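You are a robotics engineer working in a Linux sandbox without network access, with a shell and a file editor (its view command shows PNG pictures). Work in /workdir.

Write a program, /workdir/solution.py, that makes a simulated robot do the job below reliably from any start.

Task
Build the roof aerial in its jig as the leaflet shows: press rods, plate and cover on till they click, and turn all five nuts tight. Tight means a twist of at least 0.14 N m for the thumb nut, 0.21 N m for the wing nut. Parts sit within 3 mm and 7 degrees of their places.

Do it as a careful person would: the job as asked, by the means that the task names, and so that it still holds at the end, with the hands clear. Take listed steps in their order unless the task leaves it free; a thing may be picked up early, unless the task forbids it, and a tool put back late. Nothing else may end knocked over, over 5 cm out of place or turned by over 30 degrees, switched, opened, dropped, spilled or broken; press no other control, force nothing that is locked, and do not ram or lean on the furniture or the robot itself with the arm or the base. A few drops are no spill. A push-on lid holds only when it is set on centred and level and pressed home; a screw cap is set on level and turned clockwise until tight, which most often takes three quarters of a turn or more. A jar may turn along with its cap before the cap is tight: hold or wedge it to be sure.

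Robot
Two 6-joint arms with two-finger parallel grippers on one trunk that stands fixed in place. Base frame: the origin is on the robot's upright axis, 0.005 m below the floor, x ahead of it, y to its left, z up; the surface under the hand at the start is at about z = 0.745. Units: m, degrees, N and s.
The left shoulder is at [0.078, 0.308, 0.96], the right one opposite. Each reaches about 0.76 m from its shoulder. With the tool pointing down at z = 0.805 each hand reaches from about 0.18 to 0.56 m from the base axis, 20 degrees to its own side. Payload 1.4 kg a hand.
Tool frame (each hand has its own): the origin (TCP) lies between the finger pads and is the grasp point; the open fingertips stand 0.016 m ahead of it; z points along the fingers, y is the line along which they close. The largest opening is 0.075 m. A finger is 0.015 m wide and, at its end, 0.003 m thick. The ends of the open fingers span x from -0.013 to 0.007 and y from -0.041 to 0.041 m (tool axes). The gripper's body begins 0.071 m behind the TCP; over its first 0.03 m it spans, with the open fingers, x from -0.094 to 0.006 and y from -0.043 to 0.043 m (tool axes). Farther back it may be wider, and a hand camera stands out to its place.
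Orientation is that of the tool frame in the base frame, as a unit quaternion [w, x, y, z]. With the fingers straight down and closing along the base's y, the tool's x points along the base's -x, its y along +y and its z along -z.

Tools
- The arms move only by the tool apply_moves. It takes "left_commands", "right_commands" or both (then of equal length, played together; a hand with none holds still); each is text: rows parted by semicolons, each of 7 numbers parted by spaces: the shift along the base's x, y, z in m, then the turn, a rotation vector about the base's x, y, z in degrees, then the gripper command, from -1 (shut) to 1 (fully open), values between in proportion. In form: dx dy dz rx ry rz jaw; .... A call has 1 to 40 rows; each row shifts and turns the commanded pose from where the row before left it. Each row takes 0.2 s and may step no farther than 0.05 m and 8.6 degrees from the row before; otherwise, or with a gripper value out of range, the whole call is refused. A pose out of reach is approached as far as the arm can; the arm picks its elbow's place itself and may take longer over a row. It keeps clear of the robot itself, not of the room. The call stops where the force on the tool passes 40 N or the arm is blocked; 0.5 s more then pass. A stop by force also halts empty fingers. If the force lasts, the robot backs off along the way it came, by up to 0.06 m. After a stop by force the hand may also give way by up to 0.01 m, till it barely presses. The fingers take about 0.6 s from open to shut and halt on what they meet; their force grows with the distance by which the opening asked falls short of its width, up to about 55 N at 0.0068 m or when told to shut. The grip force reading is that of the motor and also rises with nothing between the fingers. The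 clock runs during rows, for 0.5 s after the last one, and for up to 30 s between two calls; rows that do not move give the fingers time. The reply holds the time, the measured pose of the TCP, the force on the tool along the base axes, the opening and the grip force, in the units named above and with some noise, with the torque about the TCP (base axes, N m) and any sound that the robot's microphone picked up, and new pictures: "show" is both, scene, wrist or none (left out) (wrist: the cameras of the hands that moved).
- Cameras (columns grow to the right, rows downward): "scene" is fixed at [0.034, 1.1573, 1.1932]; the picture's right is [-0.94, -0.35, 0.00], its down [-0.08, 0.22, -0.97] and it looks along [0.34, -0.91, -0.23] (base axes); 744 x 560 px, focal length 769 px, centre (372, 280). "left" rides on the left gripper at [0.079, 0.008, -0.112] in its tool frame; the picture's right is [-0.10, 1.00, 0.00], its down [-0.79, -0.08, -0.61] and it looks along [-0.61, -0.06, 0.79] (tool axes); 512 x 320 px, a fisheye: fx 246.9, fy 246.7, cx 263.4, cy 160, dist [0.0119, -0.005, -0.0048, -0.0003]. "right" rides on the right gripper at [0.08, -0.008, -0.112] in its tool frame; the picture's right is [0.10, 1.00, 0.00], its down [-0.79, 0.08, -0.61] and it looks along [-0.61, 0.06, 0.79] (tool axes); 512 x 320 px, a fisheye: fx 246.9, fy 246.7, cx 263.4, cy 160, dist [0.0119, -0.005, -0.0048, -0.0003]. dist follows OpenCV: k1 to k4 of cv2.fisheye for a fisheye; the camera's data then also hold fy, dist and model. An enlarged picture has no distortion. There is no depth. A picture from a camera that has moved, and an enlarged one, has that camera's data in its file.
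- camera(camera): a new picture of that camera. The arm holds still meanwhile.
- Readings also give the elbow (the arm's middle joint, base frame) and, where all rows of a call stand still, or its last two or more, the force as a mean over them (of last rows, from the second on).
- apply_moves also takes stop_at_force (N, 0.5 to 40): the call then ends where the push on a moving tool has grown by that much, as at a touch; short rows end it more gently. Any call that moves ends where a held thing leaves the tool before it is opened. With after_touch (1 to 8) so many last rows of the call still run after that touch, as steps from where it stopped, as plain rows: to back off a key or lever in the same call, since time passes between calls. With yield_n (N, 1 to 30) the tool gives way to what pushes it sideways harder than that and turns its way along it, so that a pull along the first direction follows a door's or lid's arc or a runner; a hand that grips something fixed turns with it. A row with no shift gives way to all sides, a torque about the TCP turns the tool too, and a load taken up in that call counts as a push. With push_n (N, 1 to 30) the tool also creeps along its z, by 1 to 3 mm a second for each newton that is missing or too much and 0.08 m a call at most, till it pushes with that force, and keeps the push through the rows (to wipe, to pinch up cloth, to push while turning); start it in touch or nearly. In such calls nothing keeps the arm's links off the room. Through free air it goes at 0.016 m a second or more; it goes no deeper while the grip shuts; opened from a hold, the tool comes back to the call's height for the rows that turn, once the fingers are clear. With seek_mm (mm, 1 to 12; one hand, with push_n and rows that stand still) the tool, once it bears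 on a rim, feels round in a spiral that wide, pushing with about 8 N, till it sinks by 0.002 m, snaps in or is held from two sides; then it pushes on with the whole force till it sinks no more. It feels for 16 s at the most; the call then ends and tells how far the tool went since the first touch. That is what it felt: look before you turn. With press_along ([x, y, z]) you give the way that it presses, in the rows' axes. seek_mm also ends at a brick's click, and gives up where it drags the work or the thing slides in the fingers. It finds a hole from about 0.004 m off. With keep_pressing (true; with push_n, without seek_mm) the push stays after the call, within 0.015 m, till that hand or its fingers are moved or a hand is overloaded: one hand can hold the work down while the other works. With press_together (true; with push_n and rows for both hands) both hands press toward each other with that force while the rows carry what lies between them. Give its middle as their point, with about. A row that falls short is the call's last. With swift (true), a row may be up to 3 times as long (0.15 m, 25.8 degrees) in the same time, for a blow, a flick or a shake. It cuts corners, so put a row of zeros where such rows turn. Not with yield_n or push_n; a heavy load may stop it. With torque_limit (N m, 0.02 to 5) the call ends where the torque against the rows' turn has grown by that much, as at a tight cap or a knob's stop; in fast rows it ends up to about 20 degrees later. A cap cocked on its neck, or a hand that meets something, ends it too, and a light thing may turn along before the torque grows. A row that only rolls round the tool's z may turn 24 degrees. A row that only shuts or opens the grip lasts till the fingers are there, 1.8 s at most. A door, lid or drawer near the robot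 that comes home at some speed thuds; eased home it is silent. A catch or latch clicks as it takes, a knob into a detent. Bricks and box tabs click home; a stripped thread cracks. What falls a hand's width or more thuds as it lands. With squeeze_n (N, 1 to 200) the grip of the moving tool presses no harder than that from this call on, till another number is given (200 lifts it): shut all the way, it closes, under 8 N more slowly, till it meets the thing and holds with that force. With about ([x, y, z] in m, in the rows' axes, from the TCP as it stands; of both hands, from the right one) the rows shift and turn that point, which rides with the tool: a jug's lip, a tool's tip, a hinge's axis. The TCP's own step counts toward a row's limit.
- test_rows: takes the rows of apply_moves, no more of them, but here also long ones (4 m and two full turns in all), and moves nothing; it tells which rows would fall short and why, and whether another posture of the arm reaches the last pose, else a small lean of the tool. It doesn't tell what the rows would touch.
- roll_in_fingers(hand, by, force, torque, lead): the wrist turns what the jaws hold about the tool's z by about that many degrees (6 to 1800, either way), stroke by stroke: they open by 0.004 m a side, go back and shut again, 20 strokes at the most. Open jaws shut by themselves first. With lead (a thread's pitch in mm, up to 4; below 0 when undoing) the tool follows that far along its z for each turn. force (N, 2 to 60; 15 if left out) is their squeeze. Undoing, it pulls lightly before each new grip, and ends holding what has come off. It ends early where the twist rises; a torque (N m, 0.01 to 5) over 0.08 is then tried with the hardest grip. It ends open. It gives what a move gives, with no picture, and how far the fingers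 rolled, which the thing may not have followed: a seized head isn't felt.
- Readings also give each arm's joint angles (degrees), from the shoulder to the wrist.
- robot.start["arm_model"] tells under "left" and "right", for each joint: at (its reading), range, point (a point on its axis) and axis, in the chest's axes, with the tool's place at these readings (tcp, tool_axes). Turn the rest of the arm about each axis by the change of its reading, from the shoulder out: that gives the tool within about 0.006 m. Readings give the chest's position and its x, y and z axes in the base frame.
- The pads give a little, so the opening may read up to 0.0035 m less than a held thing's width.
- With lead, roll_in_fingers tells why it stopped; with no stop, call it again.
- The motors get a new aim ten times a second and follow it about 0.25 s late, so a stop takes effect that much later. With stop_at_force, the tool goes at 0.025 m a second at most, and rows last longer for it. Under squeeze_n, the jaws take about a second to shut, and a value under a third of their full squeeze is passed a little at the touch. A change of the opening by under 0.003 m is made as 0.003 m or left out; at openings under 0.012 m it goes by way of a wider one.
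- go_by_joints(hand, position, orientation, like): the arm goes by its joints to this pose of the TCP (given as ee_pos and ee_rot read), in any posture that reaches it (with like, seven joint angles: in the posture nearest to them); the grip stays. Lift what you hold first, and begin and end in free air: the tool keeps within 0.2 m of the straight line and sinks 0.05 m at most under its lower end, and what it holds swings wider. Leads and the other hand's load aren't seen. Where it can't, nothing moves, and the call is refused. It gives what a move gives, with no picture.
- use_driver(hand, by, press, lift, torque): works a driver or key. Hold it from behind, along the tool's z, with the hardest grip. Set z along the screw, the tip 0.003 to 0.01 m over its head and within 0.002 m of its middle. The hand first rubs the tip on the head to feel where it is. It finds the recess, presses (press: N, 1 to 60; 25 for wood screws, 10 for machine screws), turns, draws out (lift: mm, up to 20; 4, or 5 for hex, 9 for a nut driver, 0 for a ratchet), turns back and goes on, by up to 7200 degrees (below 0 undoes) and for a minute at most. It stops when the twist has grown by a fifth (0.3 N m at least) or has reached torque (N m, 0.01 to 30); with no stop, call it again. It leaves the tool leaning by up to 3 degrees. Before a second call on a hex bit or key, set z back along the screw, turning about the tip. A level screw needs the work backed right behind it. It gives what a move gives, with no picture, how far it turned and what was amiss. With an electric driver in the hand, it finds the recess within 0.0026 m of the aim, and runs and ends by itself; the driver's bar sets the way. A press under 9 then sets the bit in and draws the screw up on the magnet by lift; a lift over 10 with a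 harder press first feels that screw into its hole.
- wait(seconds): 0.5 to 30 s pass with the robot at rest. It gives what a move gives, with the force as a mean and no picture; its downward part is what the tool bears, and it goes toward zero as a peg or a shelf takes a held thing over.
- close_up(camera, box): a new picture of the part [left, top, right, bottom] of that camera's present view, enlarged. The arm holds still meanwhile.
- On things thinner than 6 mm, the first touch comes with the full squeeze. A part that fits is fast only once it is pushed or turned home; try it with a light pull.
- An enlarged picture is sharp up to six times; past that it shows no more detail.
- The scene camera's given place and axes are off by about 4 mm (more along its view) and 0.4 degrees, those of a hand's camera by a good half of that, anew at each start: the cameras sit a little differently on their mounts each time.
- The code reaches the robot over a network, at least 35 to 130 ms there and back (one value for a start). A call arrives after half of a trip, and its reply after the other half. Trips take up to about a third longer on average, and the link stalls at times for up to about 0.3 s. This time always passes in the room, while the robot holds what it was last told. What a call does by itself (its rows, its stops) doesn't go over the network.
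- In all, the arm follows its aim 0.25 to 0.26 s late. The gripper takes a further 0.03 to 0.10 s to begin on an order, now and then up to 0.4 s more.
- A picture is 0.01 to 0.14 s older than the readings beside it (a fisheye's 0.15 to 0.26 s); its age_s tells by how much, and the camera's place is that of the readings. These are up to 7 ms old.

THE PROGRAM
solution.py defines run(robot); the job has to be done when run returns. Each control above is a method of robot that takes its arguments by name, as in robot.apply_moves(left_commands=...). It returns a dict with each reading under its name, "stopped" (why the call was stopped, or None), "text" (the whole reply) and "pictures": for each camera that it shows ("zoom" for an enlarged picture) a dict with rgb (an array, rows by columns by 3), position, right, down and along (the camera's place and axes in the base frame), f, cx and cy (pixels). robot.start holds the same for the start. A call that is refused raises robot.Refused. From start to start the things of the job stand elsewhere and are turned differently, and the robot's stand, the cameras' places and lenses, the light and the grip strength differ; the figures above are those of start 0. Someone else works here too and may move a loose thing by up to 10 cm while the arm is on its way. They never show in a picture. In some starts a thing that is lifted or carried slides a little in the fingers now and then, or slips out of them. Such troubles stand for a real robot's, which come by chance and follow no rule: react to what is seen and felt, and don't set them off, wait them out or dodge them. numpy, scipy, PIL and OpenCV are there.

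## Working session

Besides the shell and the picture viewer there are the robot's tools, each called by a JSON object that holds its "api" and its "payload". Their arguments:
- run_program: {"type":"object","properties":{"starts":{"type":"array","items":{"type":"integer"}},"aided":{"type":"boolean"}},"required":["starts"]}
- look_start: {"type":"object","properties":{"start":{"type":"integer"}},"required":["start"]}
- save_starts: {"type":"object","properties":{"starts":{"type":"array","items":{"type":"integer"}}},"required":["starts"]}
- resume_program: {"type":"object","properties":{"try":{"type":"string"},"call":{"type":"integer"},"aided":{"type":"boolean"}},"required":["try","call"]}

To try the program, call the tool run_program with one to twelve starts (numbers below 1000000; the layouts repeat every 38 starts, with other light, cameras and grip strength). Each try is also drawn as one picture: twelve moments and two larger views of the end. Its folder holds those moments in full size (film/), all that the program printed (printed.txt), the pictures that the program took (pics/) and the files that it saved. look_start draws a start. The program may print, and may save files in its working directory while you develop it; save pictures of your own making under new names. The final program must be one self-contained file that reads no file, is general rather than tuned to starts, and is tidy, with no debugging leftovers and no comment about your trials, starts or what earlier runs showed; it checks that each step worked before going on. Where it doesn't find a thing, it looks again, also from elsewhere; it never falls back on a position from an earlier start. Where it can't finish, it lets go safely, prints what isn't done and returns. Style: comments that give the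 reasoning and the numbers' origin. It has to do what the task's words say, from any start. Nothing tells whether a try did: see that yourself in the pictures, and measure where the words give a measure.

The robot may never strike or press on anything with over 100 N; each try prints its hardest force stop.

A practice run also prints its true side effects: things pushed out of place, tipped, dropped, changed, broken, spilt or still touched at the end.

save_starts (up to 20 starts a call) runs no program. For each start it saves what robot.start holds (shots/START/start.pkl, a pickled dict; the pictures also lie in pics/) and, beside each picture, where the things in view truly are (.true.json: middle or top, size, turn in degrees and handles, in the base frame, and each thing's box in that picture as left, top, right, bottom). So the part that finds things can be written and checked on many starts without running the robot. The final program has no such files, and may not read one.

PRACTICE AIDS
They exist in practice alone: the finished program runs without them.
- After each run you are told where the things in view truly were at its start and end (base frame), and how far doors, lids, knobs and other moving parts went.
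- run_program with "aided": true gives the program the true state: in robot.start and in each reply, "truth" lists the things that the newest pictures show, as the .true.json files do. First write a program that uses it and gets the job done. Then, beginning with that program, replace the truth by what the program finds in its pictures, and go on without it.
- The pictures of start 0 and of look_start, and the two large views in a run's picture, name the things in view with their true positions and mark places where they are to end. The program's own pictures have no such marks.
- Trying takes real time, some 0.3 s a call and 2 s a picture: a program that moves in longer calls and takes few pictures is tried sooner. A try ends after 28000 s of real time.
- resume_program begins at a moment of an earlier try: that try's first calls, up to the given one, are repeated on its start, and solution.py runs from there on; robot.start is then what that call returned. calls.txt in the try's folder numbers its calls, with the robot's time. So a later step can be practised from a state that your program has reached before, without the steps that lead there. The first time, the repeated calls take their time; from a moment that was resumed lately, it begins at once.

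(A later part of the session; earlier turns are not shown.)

```bash
cd /workdir/dev && wc -l src/* && cat build.py && cat r7.py && cat w.sh s.sh
```

```text
    97 src/10_geom.py
   148 src/20_shape.py
   144 src/25_parts.py
   125 src/30_view.py
    92 src/40_belief.py
   343 src/50_arm.py
   175 src/55_kinds.py
   120 src/60_sight.py
   298 src/65_bench.py
    94 src/67_path.py
   253 src/70_plan.py
   384 src/75_survey.py
   133 src/80_handle.py
   126 src/85_build.py
   142 src/87_screw.py
   150 src/90_job.py
  2824 total
import glob,sys,re
def source(dev=True):
    s=''.join(open(f).read() for f in sorted(glob.glob('/workdir/dev/src/*.py')))
    if dev: return s+open('/workdir/dev/devtools.py').read()
    return ''.join(l for l in s.splitlines(True) if not l.rstrip().endswith('#dev')).rstrip()+'\n'
if __name__=='__main__':
    s=source(False) if sys.argv[1]=='final' else source()+open('/workdir/dev/'+sys.argv[1]).read()
    compile(s,'s','exec'); open('/workdir/solution.py','w').write(s); print(len(s.splitlines()),'lines')
def run(robot):
    DEV.out=open('out.txt','w')
    import traceback,glob
    b=Job(Spy(robot))
    C=eval(open('/workdir/dev/conf').read())
    DEV.fast=C.get('fast',False)
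    try:
        if robot.start['time_s']>1:
            DEV.load(b,glob.glob('/workdir/runs/'+C['state'])[0])
            for a in b.arms: a.read(robot.start)
        else:
            b.find_jig(); b.search(); b.surveyed=True; DEV.check(b); DEV.save(b,'s')
        for k in range(sum(t.fitted for t in b.parts),C.get('last',20)):
            DEV.say('STEP',k,STEPS[k].kind); DEV.limit=time.time()+C.get('limit',1500)
            b.take_step(STEPS[k:])
            DEV.save(b,'k%d'%k)
        b.leave()
        DEV.say('FINISHED')
    except Exception: DEV.say(traceback.format_exc()); DEV.save(b,'x')
#!/bin/bash
# w.sh RUN FROM TO [exclude]: log between calls
awk -v a=$2 -v b=$3 '{n=substr($1,2)+0} /^\[/ && n>=a && n<=b' /workdir/runs/$1/out.txt | grep -v "${4:-zzzz}" | sed 's/ M \[[^]]*\]//; s/  */ /g; s/ [0-9]*s w[0-9]*\]/]/' | cut -c1-190
#!/bin/bash
# s.sh RUN...: summary
for r in "$@"; do for d in /workdir/runs/$r*; do f=$d/out.txt; echo "== $(basename $d) done $(grep -c DONE $f) sinks $(grep -c ' seen ' $f) picks $(grep -c '   gap ' $f) unknown $(grep -c 'part .* False' $f) tight-swings $(grep 'swing' $f | grep -vc ' 22$')"
grep "MISHAP\|!!\|FINISHED\|Error\|GiveUp\|Refused" $f | grep -v "heard: snap'\]\|torque grew" | sed 's/  */ /g' | cut -c1-170; grep DONE $f | tr -d '[]' | awk '$(NF-2)>1.6 || $(NF)>2' ; done; done
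```

```bash
cd /workdir/dev && cat src/50_arm* src/85_build*
```

```text
# ----------------------------------------------------------------------------
# The arms
# ----------------------------------------------------------------------------

# Each joint's place on the link before it and its axis, from robot.start["arm_model"].
LINKS = [((0, 0, 0), Z), ((20, 0, 0), Y), ((0, 0, 264), Y),
         ((-60, 0, 245), Y), ((0, 0, 74), -X), ((0, 0, 0), -Z)]
WRIST_TO_TCP = np.array([44, 0, 166.3])
# The joints' ranges less a little; the elbow is straight at 13.8 degrees.
LOWEST = np.array([-140, -85, 17, -87, -87, -117])
HIGHEST = np.array([140, 115, 160, 87, 87, 117])
# N m for each degree by which a joint is kept from its aim, from pressing on the mat.
STIFFNESS = np.array([80, 80, 80, 10, 10, 10]) * RAD
# The play by which a link trails its motor, and the links' masses (link, kg, place);
# both from fitting the camera's true poses to the readings.
BACKLASH = np.array([0.155, 0.02, 0.02, 0.02, 0.05, 0.05])
MASSES = [(1, 1.3, (0, 0, 130)), (2, 0.9, (-50, 0, 120)), (3, 0.45, (0, 0, 55)),
          (4, 0.36, (0, 0, 0)), (5, 0.7, (0, 0, 70))]
# By how much friction keeps an unloaded joint from its aim, from the readings at rest.
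DEAD_BAND = np.array([0.39, 0.42, 0.35, 0.5, 0.58, 0.6])
# A joint's miss that isn't worth a move, as each move comes with noise of its own.
NEAR_ENOUGH = np.array([0.04, 0.04, 0.04, 0.1, 0.12, 0.2])
# What that fit leaves unexplained at the tool.
SLACK = about(0.5, 0.1)

WIDEST = 75
EMPTY = 1  # a narrower gap holds nothing: a nut's wing, the thinnest thing here, reads 2
FINGERTIP = 16


def finger_piece(*sections):
    return Solid([(x, y, z) for z, back, thick in sections for x in (back, 6.5) for y in (0, thick)])


# The finger on the tool's +y side when shut: a blade that grows to a wide root.
FINGER = Shape([finger_piece((16, -5, 2.4), (0, -18, 5), (-12, -29, 7)),
                finger_piece((-12, -29, 7), (-42, -61, 16.5), (-55, -75, 20.5), (-68, -75, 20.5)),
                finger_piece((-42, -61, 16.5), (-53, -94.5, 20), (-68, -94.5, 20))], spacing=8)
# The gripper's body, the wrist, the camera's stalk and the camera.
PALM = Shape([box((-94.5, 6.5), 43, (-88, -63)), tube((-44, 0, -88), (-44, 0, -195), 31),
              box((-20, 80), 13, (-129, -115)), box((71, 105), 22, (-139, -105))], spacing=8)


def links(q):
    """The poses of the six links and of the tool, from the shoulder."""
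    poses = [np.eye(4)]
    for (place, axis), a in zip(LINKS, q):
        poses.append(poses[-1] @ shift(*place) @ turn(axis * a))
    return poses[1:] + [poses[-1] @ shift(*WRIST_TO_TCP)]


def jacobian(q):
    """The tool's nudge, in its own axes, for one degree of each joint."""
    *poses, tool = links(q)
    return np.array([carry(inv(tool) @ T)[:, 3:] @ axis for T, (_, axis) in zip(poses, LINKS)]).T


def gravity(q):
    """The torque (N m) that the arm's weight puts on each joint."""
    poses = np.array(links(q)[:6])
    axes = np.einsum("nij,nj->ni", poses[:, :3, :3], [axis for _, axis in LINKS])
    torque = np.zeros(6)
    for k, kg, place in MASSES:
        lever = (at(poses[k], place) - poses[:, :3, 3]) / 1000
        torque[:k + 1] += 9.8 * kg * (lever[:, 0] * axes[:, 1] - lever[:, 1] * axes[:, 0])[:k + 1]
    return torque


def joint_angles(T):
    """The angles for one or many tool poses; out of reach, the elbow comes out straight."""
    R = T[..., :3, :3]
    wrist = T[..., :3, 3] - R @ WRIST_TO_TCP
    q0 = np.arctan2(wrist[..., 1], wrist[..., 0])
    c, s = np.cos(q0)[..., None], np.sin(q0)[..., None]
    out, side = c * R[..., 0, :] + s * R[..., 1, :], c * R[..., 1, :] - s * R[..., 0, :]
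    q4 = np.arcsin(side[..., 2].clip(-1, 1))
    q5 = np.arctan2(-side[..., 0], side[..., 1])
    pitch = (np.arctan2(out[..., 2], R[..., 2, 2]) + 1) % (2 * np.pi) - 1
    r = np.hypot(wrist[..., 0], wrist[..., 1]) - 20 - 74 * np.sin(pitch)
    z = wrist[..., 2] - 74 * np.cos(pitch)
    upper, fore = 264, np.hypot(245, 60)
    bend = np.arccos(((r * r + z * z - upper ** 2 - fore ** 2) / (2 * upper * fore)).clip(-1, 1))
    q1 = np.arctan2(r, z) - np.arctan2(fore * np.sin(bend), upper + fore * np.cos(bend))
    q2 = bend + np.arctan2(60, 245)
    return np.stack([q0, q1, q2, pitch - q1 - q2, q4, q5], -1) / RAD


HOME = np.array([0, 15, 90, 75, 0, 0])
STRETCHED = 70  # with the elbow straighter than this, the readings get worse
HOME_SLOPES = links(HOME)[-1][:3, :3] @ jacobian(HOME)[:3]


def offsets(q):
    """The tool's shift (mm) that comes with a degree's error in each joint's zero.

    Camera measurements show that the tool's place reads true in the home posture whatever
    the zeros are, and that this offset's outward part fades as the elbow straightens.
    """
    heading, tilt = q[..., 0] * RAD, (q[..., 1] + (q[..., 2] - 13.8) / 2) * RAD
    out = np.stack([np.sin(tilt) * np.cos(heading), np.sin(tilt) * np.sin(heading), np.cos(tilt)], -1)
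    faded = 0.019 * (STRETCHED - q[..., 2:3]).clip(0) * out
    return faded[..., None] * (out @ HOME_SLOPES)[..., None, :] - HOME_SLOPES


def rotation_of(columns):
    u, _, vt = np.linalg.svd(np.array(columns).T)
    T = np.eye(4)
    T[:3, :3] = u @ vt
    return T


def eased(count):
    """Fractions of a way, closer together at both ends so that the soft arm doesn't swing."""
    steps = np.minimum(np.minimum(np.arange(count) + 1, count - np.arange(count) - 0.3), 2)
    return np.cumsum(steps) / steps.sum()


class Arm:
    """One arm: where its tool truly is, and moves to true poses in the world."""

    def __init__(self, robot, side, belief, jig, heard):
        self.robot, self.side, self.jig, self.heard = robot, side, jig, heard
        self.sign = s = 1 if side == "left" else -1
        self.shoulder = shift(60, 300 * s, 960)
        # The camera's given pose on the tool, to more digits than the data sheet has.
        place = (80.44, 8.36, -111.5) if s > 0 else (78.65, -8.27, -112.97)
        self.given_mount = shift(*place) @ rotation_of(
            [(-0.0975 * s, 0.9952, 0), (-0.7871, -0.0771 * s, -0.612), (-0.6091, -0.0597 * s, 0.7909)])
        # The readings are off by how the arm is bolted on, by each joint's zero and
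        # by how far its gears give under load (degrees for each N m).
        self.root = Unknown(belief, self.shoulder, about(3.5, 0.6))
        self.zero = Unknown(belief, np.zeros(6), [0.5, 0.5, 0.5, 3, 3, 3])
        self.give = Unknown(belief, np.array([0, 0.06, 0.06, 0.6, 1.4, 0]), [0, 0.03, 0.03, 0.3, 0.4, 0])
        self.mount = Unknown(belief, self.given_mount, about(2, 0.3))
        self.slack = Unknown(belief, np.eye(4), SLACK)
        self.aside = np.array([35 * s, 0, 88, 80, 0, 0])  # a posture out of the other arm's way
        self.mat = TEAL
        self.held = self.grip = None
        self.opening = WIDEST
        self.play = np.zeros(6)  # how far each link trails its motor
        self.trim = np.zeros(6)  # what has been learnt of each joint's droop
        self.motors = None
        self.read(robot.start)
        self.goal = self.q
        self.aim = self.shoulder @ links(self.q)[-1]
        self.adrift = False

    def read(self, reply):
        w, x, y, z = reply[self.side + "_ee_rot"]
        T = shift(*np.multiply(reply[self.side + "_ee_pos"], 1000))
        T[:3, :3] = Rotation.from_quat([x, y, z, w]).as_matrix()
        self.motors = joint_angles(inv(self.shoulder) @ T)
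        self.gap = reply[self.side + "_finger_gap"] * 1000
        self.reply = reply

    @property
    def q(self):
        return self.motors - self.play

    def sag(self, q):
        return self.zero.value + self.give.value * gravity(q)

    def stand(self):
        return inv(self.jig.value) @ self.root.value

    def reach(self, q):
        """The tool's true pose from the shoulder at these readings."""
        return shift(*offsets(q) @ self.zero.value) @ links(q + self.sag(q))[-1]

    def tool(self):
        q, T = self.q, self.reach(self.q)
        J = jacobian(q + self.sag(q)) @ (self.zero.J + gravity(q)[:, None] * self.give.J)
        J[:3] += T[:3, :3].T @ offsets(q) @ self.zero.J
        return self.jig.estimate().inverse() @ self.root.estimate() @ Estimate(T, J) @ self.slack.estimate()

    def camera(self):
        return self.tool() @ self.mount.estimate()

    def pose(self, q=None):
        return self.stand() @ self.reach(self.q if q is None else q) @ self.slack.value

    def rough_angles(self, T, sag=None, rounds=2):
        """The readings for one or many tool poses, to a degree or so."""
        T, sag = inv(self.stand()) @ T, self.zero.value if sag is None else sag
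        place, q = T[..., :3, 3].copy(), HOME
        for _ in range(rounds):
            T[..., :3, 3] = place - offsets(q) @ self.zero.value
            q = joint_angles(T) - sag
        return q

    def angles(self, T):
        return self.rough_angles(T @ inv(self.slack.value), self.sag(self.rough_angles(T)), 5)

    def send(self, aims, **options):
        """Plays one row for each set of joint angles; tells whether all of them ran."""
        rows, jaw = [], min(2 * self.opening / WIDEST - 1, 1)
        for q in aims:
            T = self.aim if q is None else self.shoulder @ links(q.clip(LOWEST, HIGHEST))[-1]
            size = max(norm((T - self.aim)[:3, 3]) / 49, norm(rotvec(T @ inv(self.aim))) / 8.5)
            for left in range(int(size / (3 if options.get("swift") else 1)) + 1, 0, -1):
                # The robot takes a row to 0.1 mm and 0.01 degrees; the aim follows what it takes.
                step = ((T - self.aim)[:3, 3] / left).round(1)
                spin = (rotvec(T @ inv(self.aim)) / left).round(2)
                self.aim = shift(*step) @ turn_about(self.aim[:3, 3], spin) @ self.aim
                rows.append(" ".join(f"{v:.4f}" for v in [*step / 1000, *spin, jaw]))
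        for first in range(0, len(rows), 40):
            commands = {self.side + "_commands": ";".join(rows[first:first + 40])}
            if not self.take(self.robot.apply_moves(**commands, **options)):
                return False
        return True

    def listen(self, reply):
        self.heard += re.findall(r"\w+", " ".join(re.findall(r"heard:(.*)", reply["text"])))
        return reply

    def take(self, reply):
        before = links(self.q)[-1]
        self.read(reply)
        moved = as_six(inv(before) @ links(self.q)[-1])
        self.slack.fade(0.98 * np.exp(-norm(moved[:3]) / 150 - norm(moved[3:]) / 40),
                        SLACK * (1 + max(STRETCHED - self.q[2], 0) / 18))
        self.listen(reply)
        short = bool(reply["stopped"]) or "out of reach" in reply["text"]
        if short:
            # The commanded pose is now known only roughly.
            self.goal, self.aim, self.adrift = self.q, self.shoulder @ links(self.q)[-1], True
        if self.held and self.gap < EMPTY:
            raise Mishap("it has slipped from the fingers")
        return not short

    def follow(self, goals, load=None, touching=False, urge=0, **options):
        """Goes through joint angles, aiming ahead by what friction holds back.

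        load is a force and torque (N, N m, tool axes) for each goal, to bear on whatever is touched.
        urge is how much farther still to aim each joint that goes that way.
        """
        aims, q, play = [], self.q, self.play
        turning_point, heading = q, np.zeros(6)
        for k, goal in enumerate(goals):
            # A joint that is near enough gets an aim in the middle of its dead band, and so rests.
            way = np.sign(goal - q) * (abs(goal - q) > NEAR_ENOUGH)
            turning_point = np.where(way * heading < 0, q, turning_point)
            q, play, heading = np.where(way, [goal, BACKLASH * way, way], [q, play, heading])
            band = DEAD_BAND + 0.065 * abs(gravity(goal)) + (urge * way).clip(0)
            aims.append(q + play + band * way + self.trim)
            if load is not None:
                aims[-1] += (load[k] / about(1000 * RAD, 1)) @ jacobian(goal) * (1 / STIFFNESS + self.give.value)
        self.goal = goals[-1]
        first = self.q  #dev
        done = self.send(aims, **options)
        # A link stays where it last turned round till its motor has taken up the play.
        self.play = (self.motors - turning_point).clip(-BACKLASH, BACKLASH)
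        DEV.log.append(dict(side=self.side, n=len(goals), first=first, goal=self.goal, q=self.q, trim=self.trim.copy(), touch=touching or load is not None, swift=options.get('swift'), call=DEV.calls))  #dev
        if done and not touching and load is None and not options:
            self.trim = (self.trim + 0.06 * (q + play - self.motors).clip(-0.6, 0.6)).clip(-0.5, 0.5)
        return done

    def glide(self, *poses, pace=12, **options):
        """Goes in straight lines through poses, by about pace mm a row."""
        goals, start = [], self.pose()
        for T in poses:
            way = as_six(inv(start) @ T)
            count = max(norm(way[:3]) / pace, norm(way[3:]) / 7)
            goals += [self.angles(start @ nudge(way * t)) for t in eased(int(count * 1.3) + 1)]
            start = T
        # The last row is doubled, so that the arm is at rest for the next picture.
        return self.follow(goals + goals[-1:], **options)

    def bear_down(self, poses, forces, point, **options):
        """Goes through poses, a row each, pressing down with so many newtons at a point of the tool."""
        pushes = [-force * T[2, :3] for T, force in zip(poses, forces)]
        load = [np.r_[push, np.cross(point / 1000, push)] for push in pushes]
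        return self.follow([self.angles(T) for T in poses], load, **options)

    def swing(self, *stops, speed=1):
        """Goes quickly through free air, by way of joint angles."""
        goals, start = [], self.q
        for stop in stops:
            way = jacobian((start + stop) / 2) @ (stop - start)
            count = max(norm(way[:3]) / 42, norm(way[3:]) / 18, abs(stop - start)[:5].max() / 8)
            goals += [start + (stop - start) * t for t in eased(int(count / speed + 2.2))]
            start = stop
        return self.follow(goals, swift=True)

    def settle(self, T, sideways, upright, points=(Z * FINGERTIP,), tries=6, **options):
        """Closes in on a pose till these points of the tool miss it by no more than so many mm."""
        urge = 0
        for _ in range(tries):
            miss = at(self.pose(), points) - at(T, points)
            if norm(miss[:, :2], axis=1).max() < sideways and abs(miss[:, 2].mean()) < upright:
                break
            # A joint that friction has stopped short wouldn't stir for the same aim again.
            short = (self.goal - self.q).clip(-0.35, 0.35)
            urge = urge * (urge * short > 0) + 0.6 * short
            self.glide(T, urge=urge, **options)
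        DEV.say("   settle", _, (at(self.pose(), points) - at(T, points)).ravel())  #dev

    def is_caught(self):
        """Whether the tool is twice as far from its goal as it ever stays in free air."""
        return norm((self.pose() - self.pose(self.goal))[:3, 3]) > 14

    def regain(self):
        """Sets the commanded pose outright after a call that was cut short; in free air only."""
        if self.adrift:
            x, y, z, w = Rotation.from_matrix(self.aim[:3, :3]).as_quat()
            try:
                self.adrift = not self.take(self.robot.go_by_joints(
                    hand=self.side, position=list(self.aim[:3, 3] / 1000), orientation=[w, x, y, z],
                    like=self.reply[self.side + "_joint angles"]))
            except self.robot.Refused:
                pass

    def jaws(self, opening):
        self.opening = float(np.clip(opening, 0, WIDEST))
        self.send([None])

    def grips(self, grip):
        """Whether the shut fingers are as far apart as they should be for a grip."""
        return EMPTY < self.gap < grip.width + 3 and (grip.squirms or self.gap > grip.width - 6)

    def snap(self, frame=None):
        """A picture from the hand camera, enlarged to a frame if one is given."""
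        if frame is None:
            reply = self.robot.camera(camera=self.side)
        else:
            reply = self.robot.close_up(camera=self.side, box=[int(v) for v in frame])
        data = self.listen(reply)["pictures"][self.side if frame is None else "zoom"]
        # The camera's data hold the tool's reading to one more digit than a move's reply.
        given = shift(*np.multiply(data["position"], 1000)) @ rotation_of(
            [data["right"], data["down"], data["along"]])
        self.motors = joint_angles(inv(self.shoulder) @ given @ inv(self.given_mount))
        return Picture(data)

    def hides(self, points, margin=2.5):
        """Which points, in the camera's axes, lie behind the gripper."""
        points, eye = at(self.mount.value, points), self.mount.value[:3, 3]
        hidden = PALM.hides(points, eye, margin, 1)
        for s in SIDES:
            mirror, apart = np.array([1, s, 1]), Y * self.gap / 2
            hidden |= FINGER.hides(points * mirror - apart, eye * mirror - apart, margin)
        return hidden



# ----------------------------------------------------------------------------
# Fitting the parts
# ----------------------------------------------------------------------------

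# Where to aim after a part has caught on its stud's top: the same again, then round about.
RETRIES = [0 * X] * 3 + [level(a) * (0.8 + a / 1500) for a in range(0, 1200, 137)]


class Builder(Handler):
    def sight_seat(self, arm, thing, seat):
        """Measures the aerial and the part in the same picture, so that the arm's errors drop out."""
        points = np.r_[at(thing.pose(), thing.shape.corners), [seat[:3, 3] + Y * 55 * s for s in SIDES]]
        picture = self.close_up(arm, points)
        near = [t for t in self.parts if t.fitted and t is not thing and abs(t.middle() - seat[:3, 3])[1] < 60]
        landmarks = [self.jig] + sorted(near, key=lambda t: abs(t.shape.radius - 50))[:2]
        self.unseen = 0 if any([self.measure(arm, picture, t) for t in landmarks]) else self.unseen + 1
        if self.unseen > 8:
            raise GiveUp("the aerial isn't in its jig any more")
        return self.measure(arm, picture, thing)

    def insert(self, thing, seat, step):
        """Brings the held part over its seat, and down as far as it goes by itself."""
        arm, entry = thing.holder, step.entry
        # A nut slides down to where the thread begins.
        lowest = entry - 5 if step.finish == "screw" else 1

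        def tool(offset):
            return shift(*offset) @ seat @ inv(thing.place.value)

        def sight():
            if not (arm.grips(arm.grip) and (self.sight_seat(arm, thing, seat) or self.measure_hold(thing))):
                raise Mishap("it has shifted in the fingers")
            q = arm.angles(tool(Z * entry))
            if (q < LOWEST).any() or (q > HIGHEST).any():
                raise Mishap("held like this, it can't be set on straight")

        def height():
            return (thing.pose() - seat)[2, 3]

        def sink(offset, heights):
            # Once the part is past its entry, it is only friction that stops the arm short.
            for way in (heights, [heights[-1] - 1.5]):
                arm.bear_down([tool(offset + Z * h) for h in [*way, way[-1]]],
                              [0] * len(way) + [1.5], thing.place.value[:3, 3])
                DEV.rel("sink %.0f" % way[-1], thing, seat)  #dev
                if not heights[-1] + 2.8 < height() < entry - 1:
                    break
            return height() < heights[-1] + 2.8

        self.travel(arm, tool(Z * max(entry + 16, 32)))
        sight()
        for attempt, offset in enumerate(RETRIES):
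            arm.glide(tool(offset + Z * (entry + 4)))
            sight()
            DEV.rel("seen", thing, seat)  #dev
            arm.settle(tool(offset + Z * (entry + 2.5)), 0.45, 1.3, [thing.place.value[:3, 3]], tries=5)
            # Short rows, as the joints break loose one after another and a long one would swerve.
            if sink(offset, entry + np.array([1.7, 0.9, 0.1, -0.8, -2, -3.5, -5])):
                if entry - 5 <= lowest or sink(offset, np.linspace(entry - 5, lowest, int(entry / 4) + 1)[1:]):
                    return
            arm.glide(shift(0, 0, max(entry + 7 - height(), 7)) @ arm.pose(), touching=True)
            if attempt > 1 and self.clearance(tool(Z * (lowest + 3)), arm.gap, self.cloud()) < 0:
                raise Mishap("held like this, the fingers are in its way")
        raise Mishap("it doesn't go on")

    def misfit(self, thing, seat):
        """How far a part is beside and above its seat, and how far turned; round ones may only tilt."""
        P = thing.pose()
        off = thing.middle() - at(seat, thing.shape.middle)
        turned = angle(P[:3, 2], Z) if thing.kind.is_round else norm(rotvec(inv(thing.kind.nearest(seat, P)) @ P))
        return np.array([norm(off[:2]), abs(off[2]), turned])

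    def confirm(self, arm, thing, seat):
        """Measures a part on the aerial, from elsewhere if it doesn't show from here."""
        thing.place.loosen(thing.level_spread([0.7, 0.7, 3, 2, 2, 2]))
        if not self.sight_seat(arm, thing, seat):
            views = (self.aim_camera(thing.middle(), far, [a], thing) for far in (220, 300) for a in self.arms)
            if not any(a and self.sight_seat(a, thing, seat) for a in views):
                self.lose(thing, "it isn't on the aerial")
        DEV.rel("end", thing, seat)  #dev

    def withdraw(self, arm, thing, seat):
        """Takes the hand off a part on the aerial, and measures how that sits."""
        if thing.holder:
            self.let_go(thing)
        self.lift(arm)
        self.confirm(arm, thing, seat)

    def latched(self):
        return [sound for sound in self.heard if sound in ("snap", "click", "pop")][-1:] in (["snap"], ["click"])

    def press(self, thing):
        """Presses on the middle of a part with the shut fingers, harder and harder till it clicks."""
        top = at(thing.pose(), Z * thing.shape.boxes[0, 1, 2])
        cloud, options = self.cloud(), []
        cloud = cloud[(cloud[:, 2] > top[2] + 3) | (norm(cloud - top, axis=1) > 25)]
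        # The hand leans a little, so that it is known which corner of the fingertips bears.
        for arm, yaw, lean in itertools.product(self.arms, range(0, 360, 15), (-30, -18, -8, 8, 18, 30)):
            corner = np.array([6.5 if lean < 0 else -5, 0, FINGERTIP])
            T = shift(*top) @ turn(Z * yaw) @ turn(Y * (180 + lean)) @ shift(*-corner)
            options.append((self.reach_cost(arm, T) + self.reach_cost(arm, shift(0, 0, 30) @ T)
                            + (lean / 40) ** 2, arm, T, corner))
        for cost, arm, T, corner in sorted(options, key=lambda option: option[0]):
            if np.isfinite(cost) and min(self.clearance(T, 0, cloud), self.elbow_room(arm, T, cloud)) > 3:
                break
        else:
            raise GiveUp("no finger reaches the " + thing.kind.name)
        arm.opening = 0
        self.travel(arm, shift(0, 0, 16) @ T)
        self.sight_seat(arm, thing, thing.pose())
        arm.glide(shift(0, 0, 5) @ T)
        arm.settle(shift(0, 0, 5) @ T, 1.2, 3, [corner], tries=3)
        arm.glide(T, touching=True)
        arm.bear_down([shift(0, 0, -2) @ T] * 2, [2, 4], corner)
        T = arm.pose()
        # Push fits take up to about 25 N; a call stops by itself at 40 N.
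        for force in range(10, 38, 3):
            if not arm.bear_down([T], [force], corner) or self.latched():
                break
        DEV.say("   pressed", force, self.heard, at(arm.pose(), corner) - top, arm.reply[arm.side + "_wrist_force"])  #dev
        if not arm.adrift:
            arm.bear_down([T] * 3, [force * 0.6, force * 0.3, 0], corner)
        arm.glide(shift(0, 0, 10) @ T, touching=True)
        return arm
```

```bash
cd /workdir/dev && ./w.sh 053_start80 829 880 | head -70; ls /workdir/runs/053_start80 | grep -E "^f08[3-7]"
```

```text
[829] DONE wing nut [0.5 6.3 0.1]
[829] STEP 16 saddle
[829] plan saddle 1.14 right final [ 79.9 -214.2 0. ] -> [ 0. -228.1 48. ] up 0 0 w 24.0 tip [-16. 0. 3.] lean 0 0
[829] swing right 3 22
[831] fit 406 r saddle sc 0.83 len 404 d [-0. 0.1 0. ] [ 0.1 0. -0. ] sur 0.32
[832] settle 0 [-0.9 0.7 -0.1]
[833] settle 0 [-0.3 0.3 -0.6]
[834] gap 23.4 24.0 52.2
[834] lift [0. 0. 3.] [ 0. 0. 41.]
[836] fit 407 r saddle held sc 0.81 len 313 d [ 0.2 -0.7 0.3] [-0.1 -0.1 -0.5] sur 0.87
[836] swing right 1 22
[838] fit 408 r jig sc 0.79 len 97 d [-2.3 -0.3 0.2] [-0. 0. -0.1] sur 3.1
[838] fit 409 r saddle held sc 0.44 len 281 d [ 0.9 3.1 -2.8] [-9.4 -1.1 -1.1] sur 18.42
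[840] fit 410 r jig sc 0.76 len 107 d [-1.7 -0.1 0.2] [ 0. 0. -0.] sur 3.01
[840] fit 411 r saddle held sc 0.5 len 287 d [ 0.1 1.1 -1.9] [-7.3 -1.3 -0.4] sur 6.68
[840] seen [14. -0.4 34. -5.4 -3.6 -1.1] F [1.0, -0.1, 1.1] gap 23.2
[845] settle 4 [14.2 -2.7 0.5]
[846] sink 23 [14. -2.7 29.9 -0.3 -3. -0.8] F [0.6, -0.3, 4.2] gap 23.2
[849] fit 412 r jig sc 0.79 len 109 d [-1.3 -0.3 0.3] [ 0. -0. -0.] sur 2.14
[849] fit 413 r saddle held sc 0.5 len 286 d [ 0. 0. -1.4] [-3.6 -0.4 0.4] sur 2.56
[849] seen [14.7 -2. 31.3 -1.5 -3.4 -0.7] F [0.8, 0.3, 0.5] gap 23.2
[854] settle 4 [14.4 -3.1 -0.3]
[855] sink 23 [14.2 -3.2 28.4 -0.4 -3. -0.7] F [1.1, 0.0, 2.4] gap 23.2
[858] fit 414 r jig sc 0.79 len 107 d [-0.9 0.2 0.4] [ 0. -0. -0.] sur 1.85
[858] fit 415 r saddle held sc 0.5 len 288 d [ 0. 0.1 -0.6] [-2.2 -0.3 0.4] sur 1.98
[858] seen [15. -2.7 31.3 -1.1 -3.5 -0.5] F [4.0, -0.1, -1.8] gap 23.2
[863] settle 4 [14.2 -3.7 -1. ]
[864] sink 23 [13.9 -3.8 28.2 -0.6 -2.9 -0.7] F [2.1, -0.5, 2.2] gap 23.2
[867] fit 416 r jig sc 0.77 len 110 d [-1.1 -0.5 0.3] [ 0. -0. -0.1] sur 1.9
[867] fit 417 r saddle held sc 0.49 len 287 d [-0. 0.2 -0.4] [-1.8 -0.4 0.3] sur 1.75
[867] seen [14.9 -3.8 31.6 -1.1 -3.1 -0.6] F [2.6, 1.7, -0.2] gap 23.2
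[872] settle 4 [13.8 -3.1 -1.5]
[873] sink 23 [14.4 -3.3 27.5 -0.6 -3. -0.6] F [0.7, -0.3, 2.7] gap 23.2
[876] fit 418 r jig sc 0.79 len 98 d [-1.5 0.1 0.3] [ 0. -0. -0.1] sur 2.41
[876] fit 419 r saddle held sc 0.47 len 287 d [-0. 0.1 -1.2] [-3.2 -0.3 0.4] sur 2.53
[876] seen [14.6 -3.4 30. -1.3 -3.3 -0.7] F [1.8, -0.3, 0.6] gap 23.2
f0831_406_saddle.jpg
f0836_407_saddle.jpg
f0838_408_jig.jpg
f0838_409_saddle.jpg
f0840_410_jig.jpg
f0840_411_saddle.jpg
f0849_412_jig.jpg
f0849_413_saddle.jpg
f0858_414_jig.jpg
f0858_415_saddle.jpg
f0867_416_jig.jpg
f0867_417_saddle.jpg
f0876_418_jig.jpg
f0876_419_saddle.jpg
```

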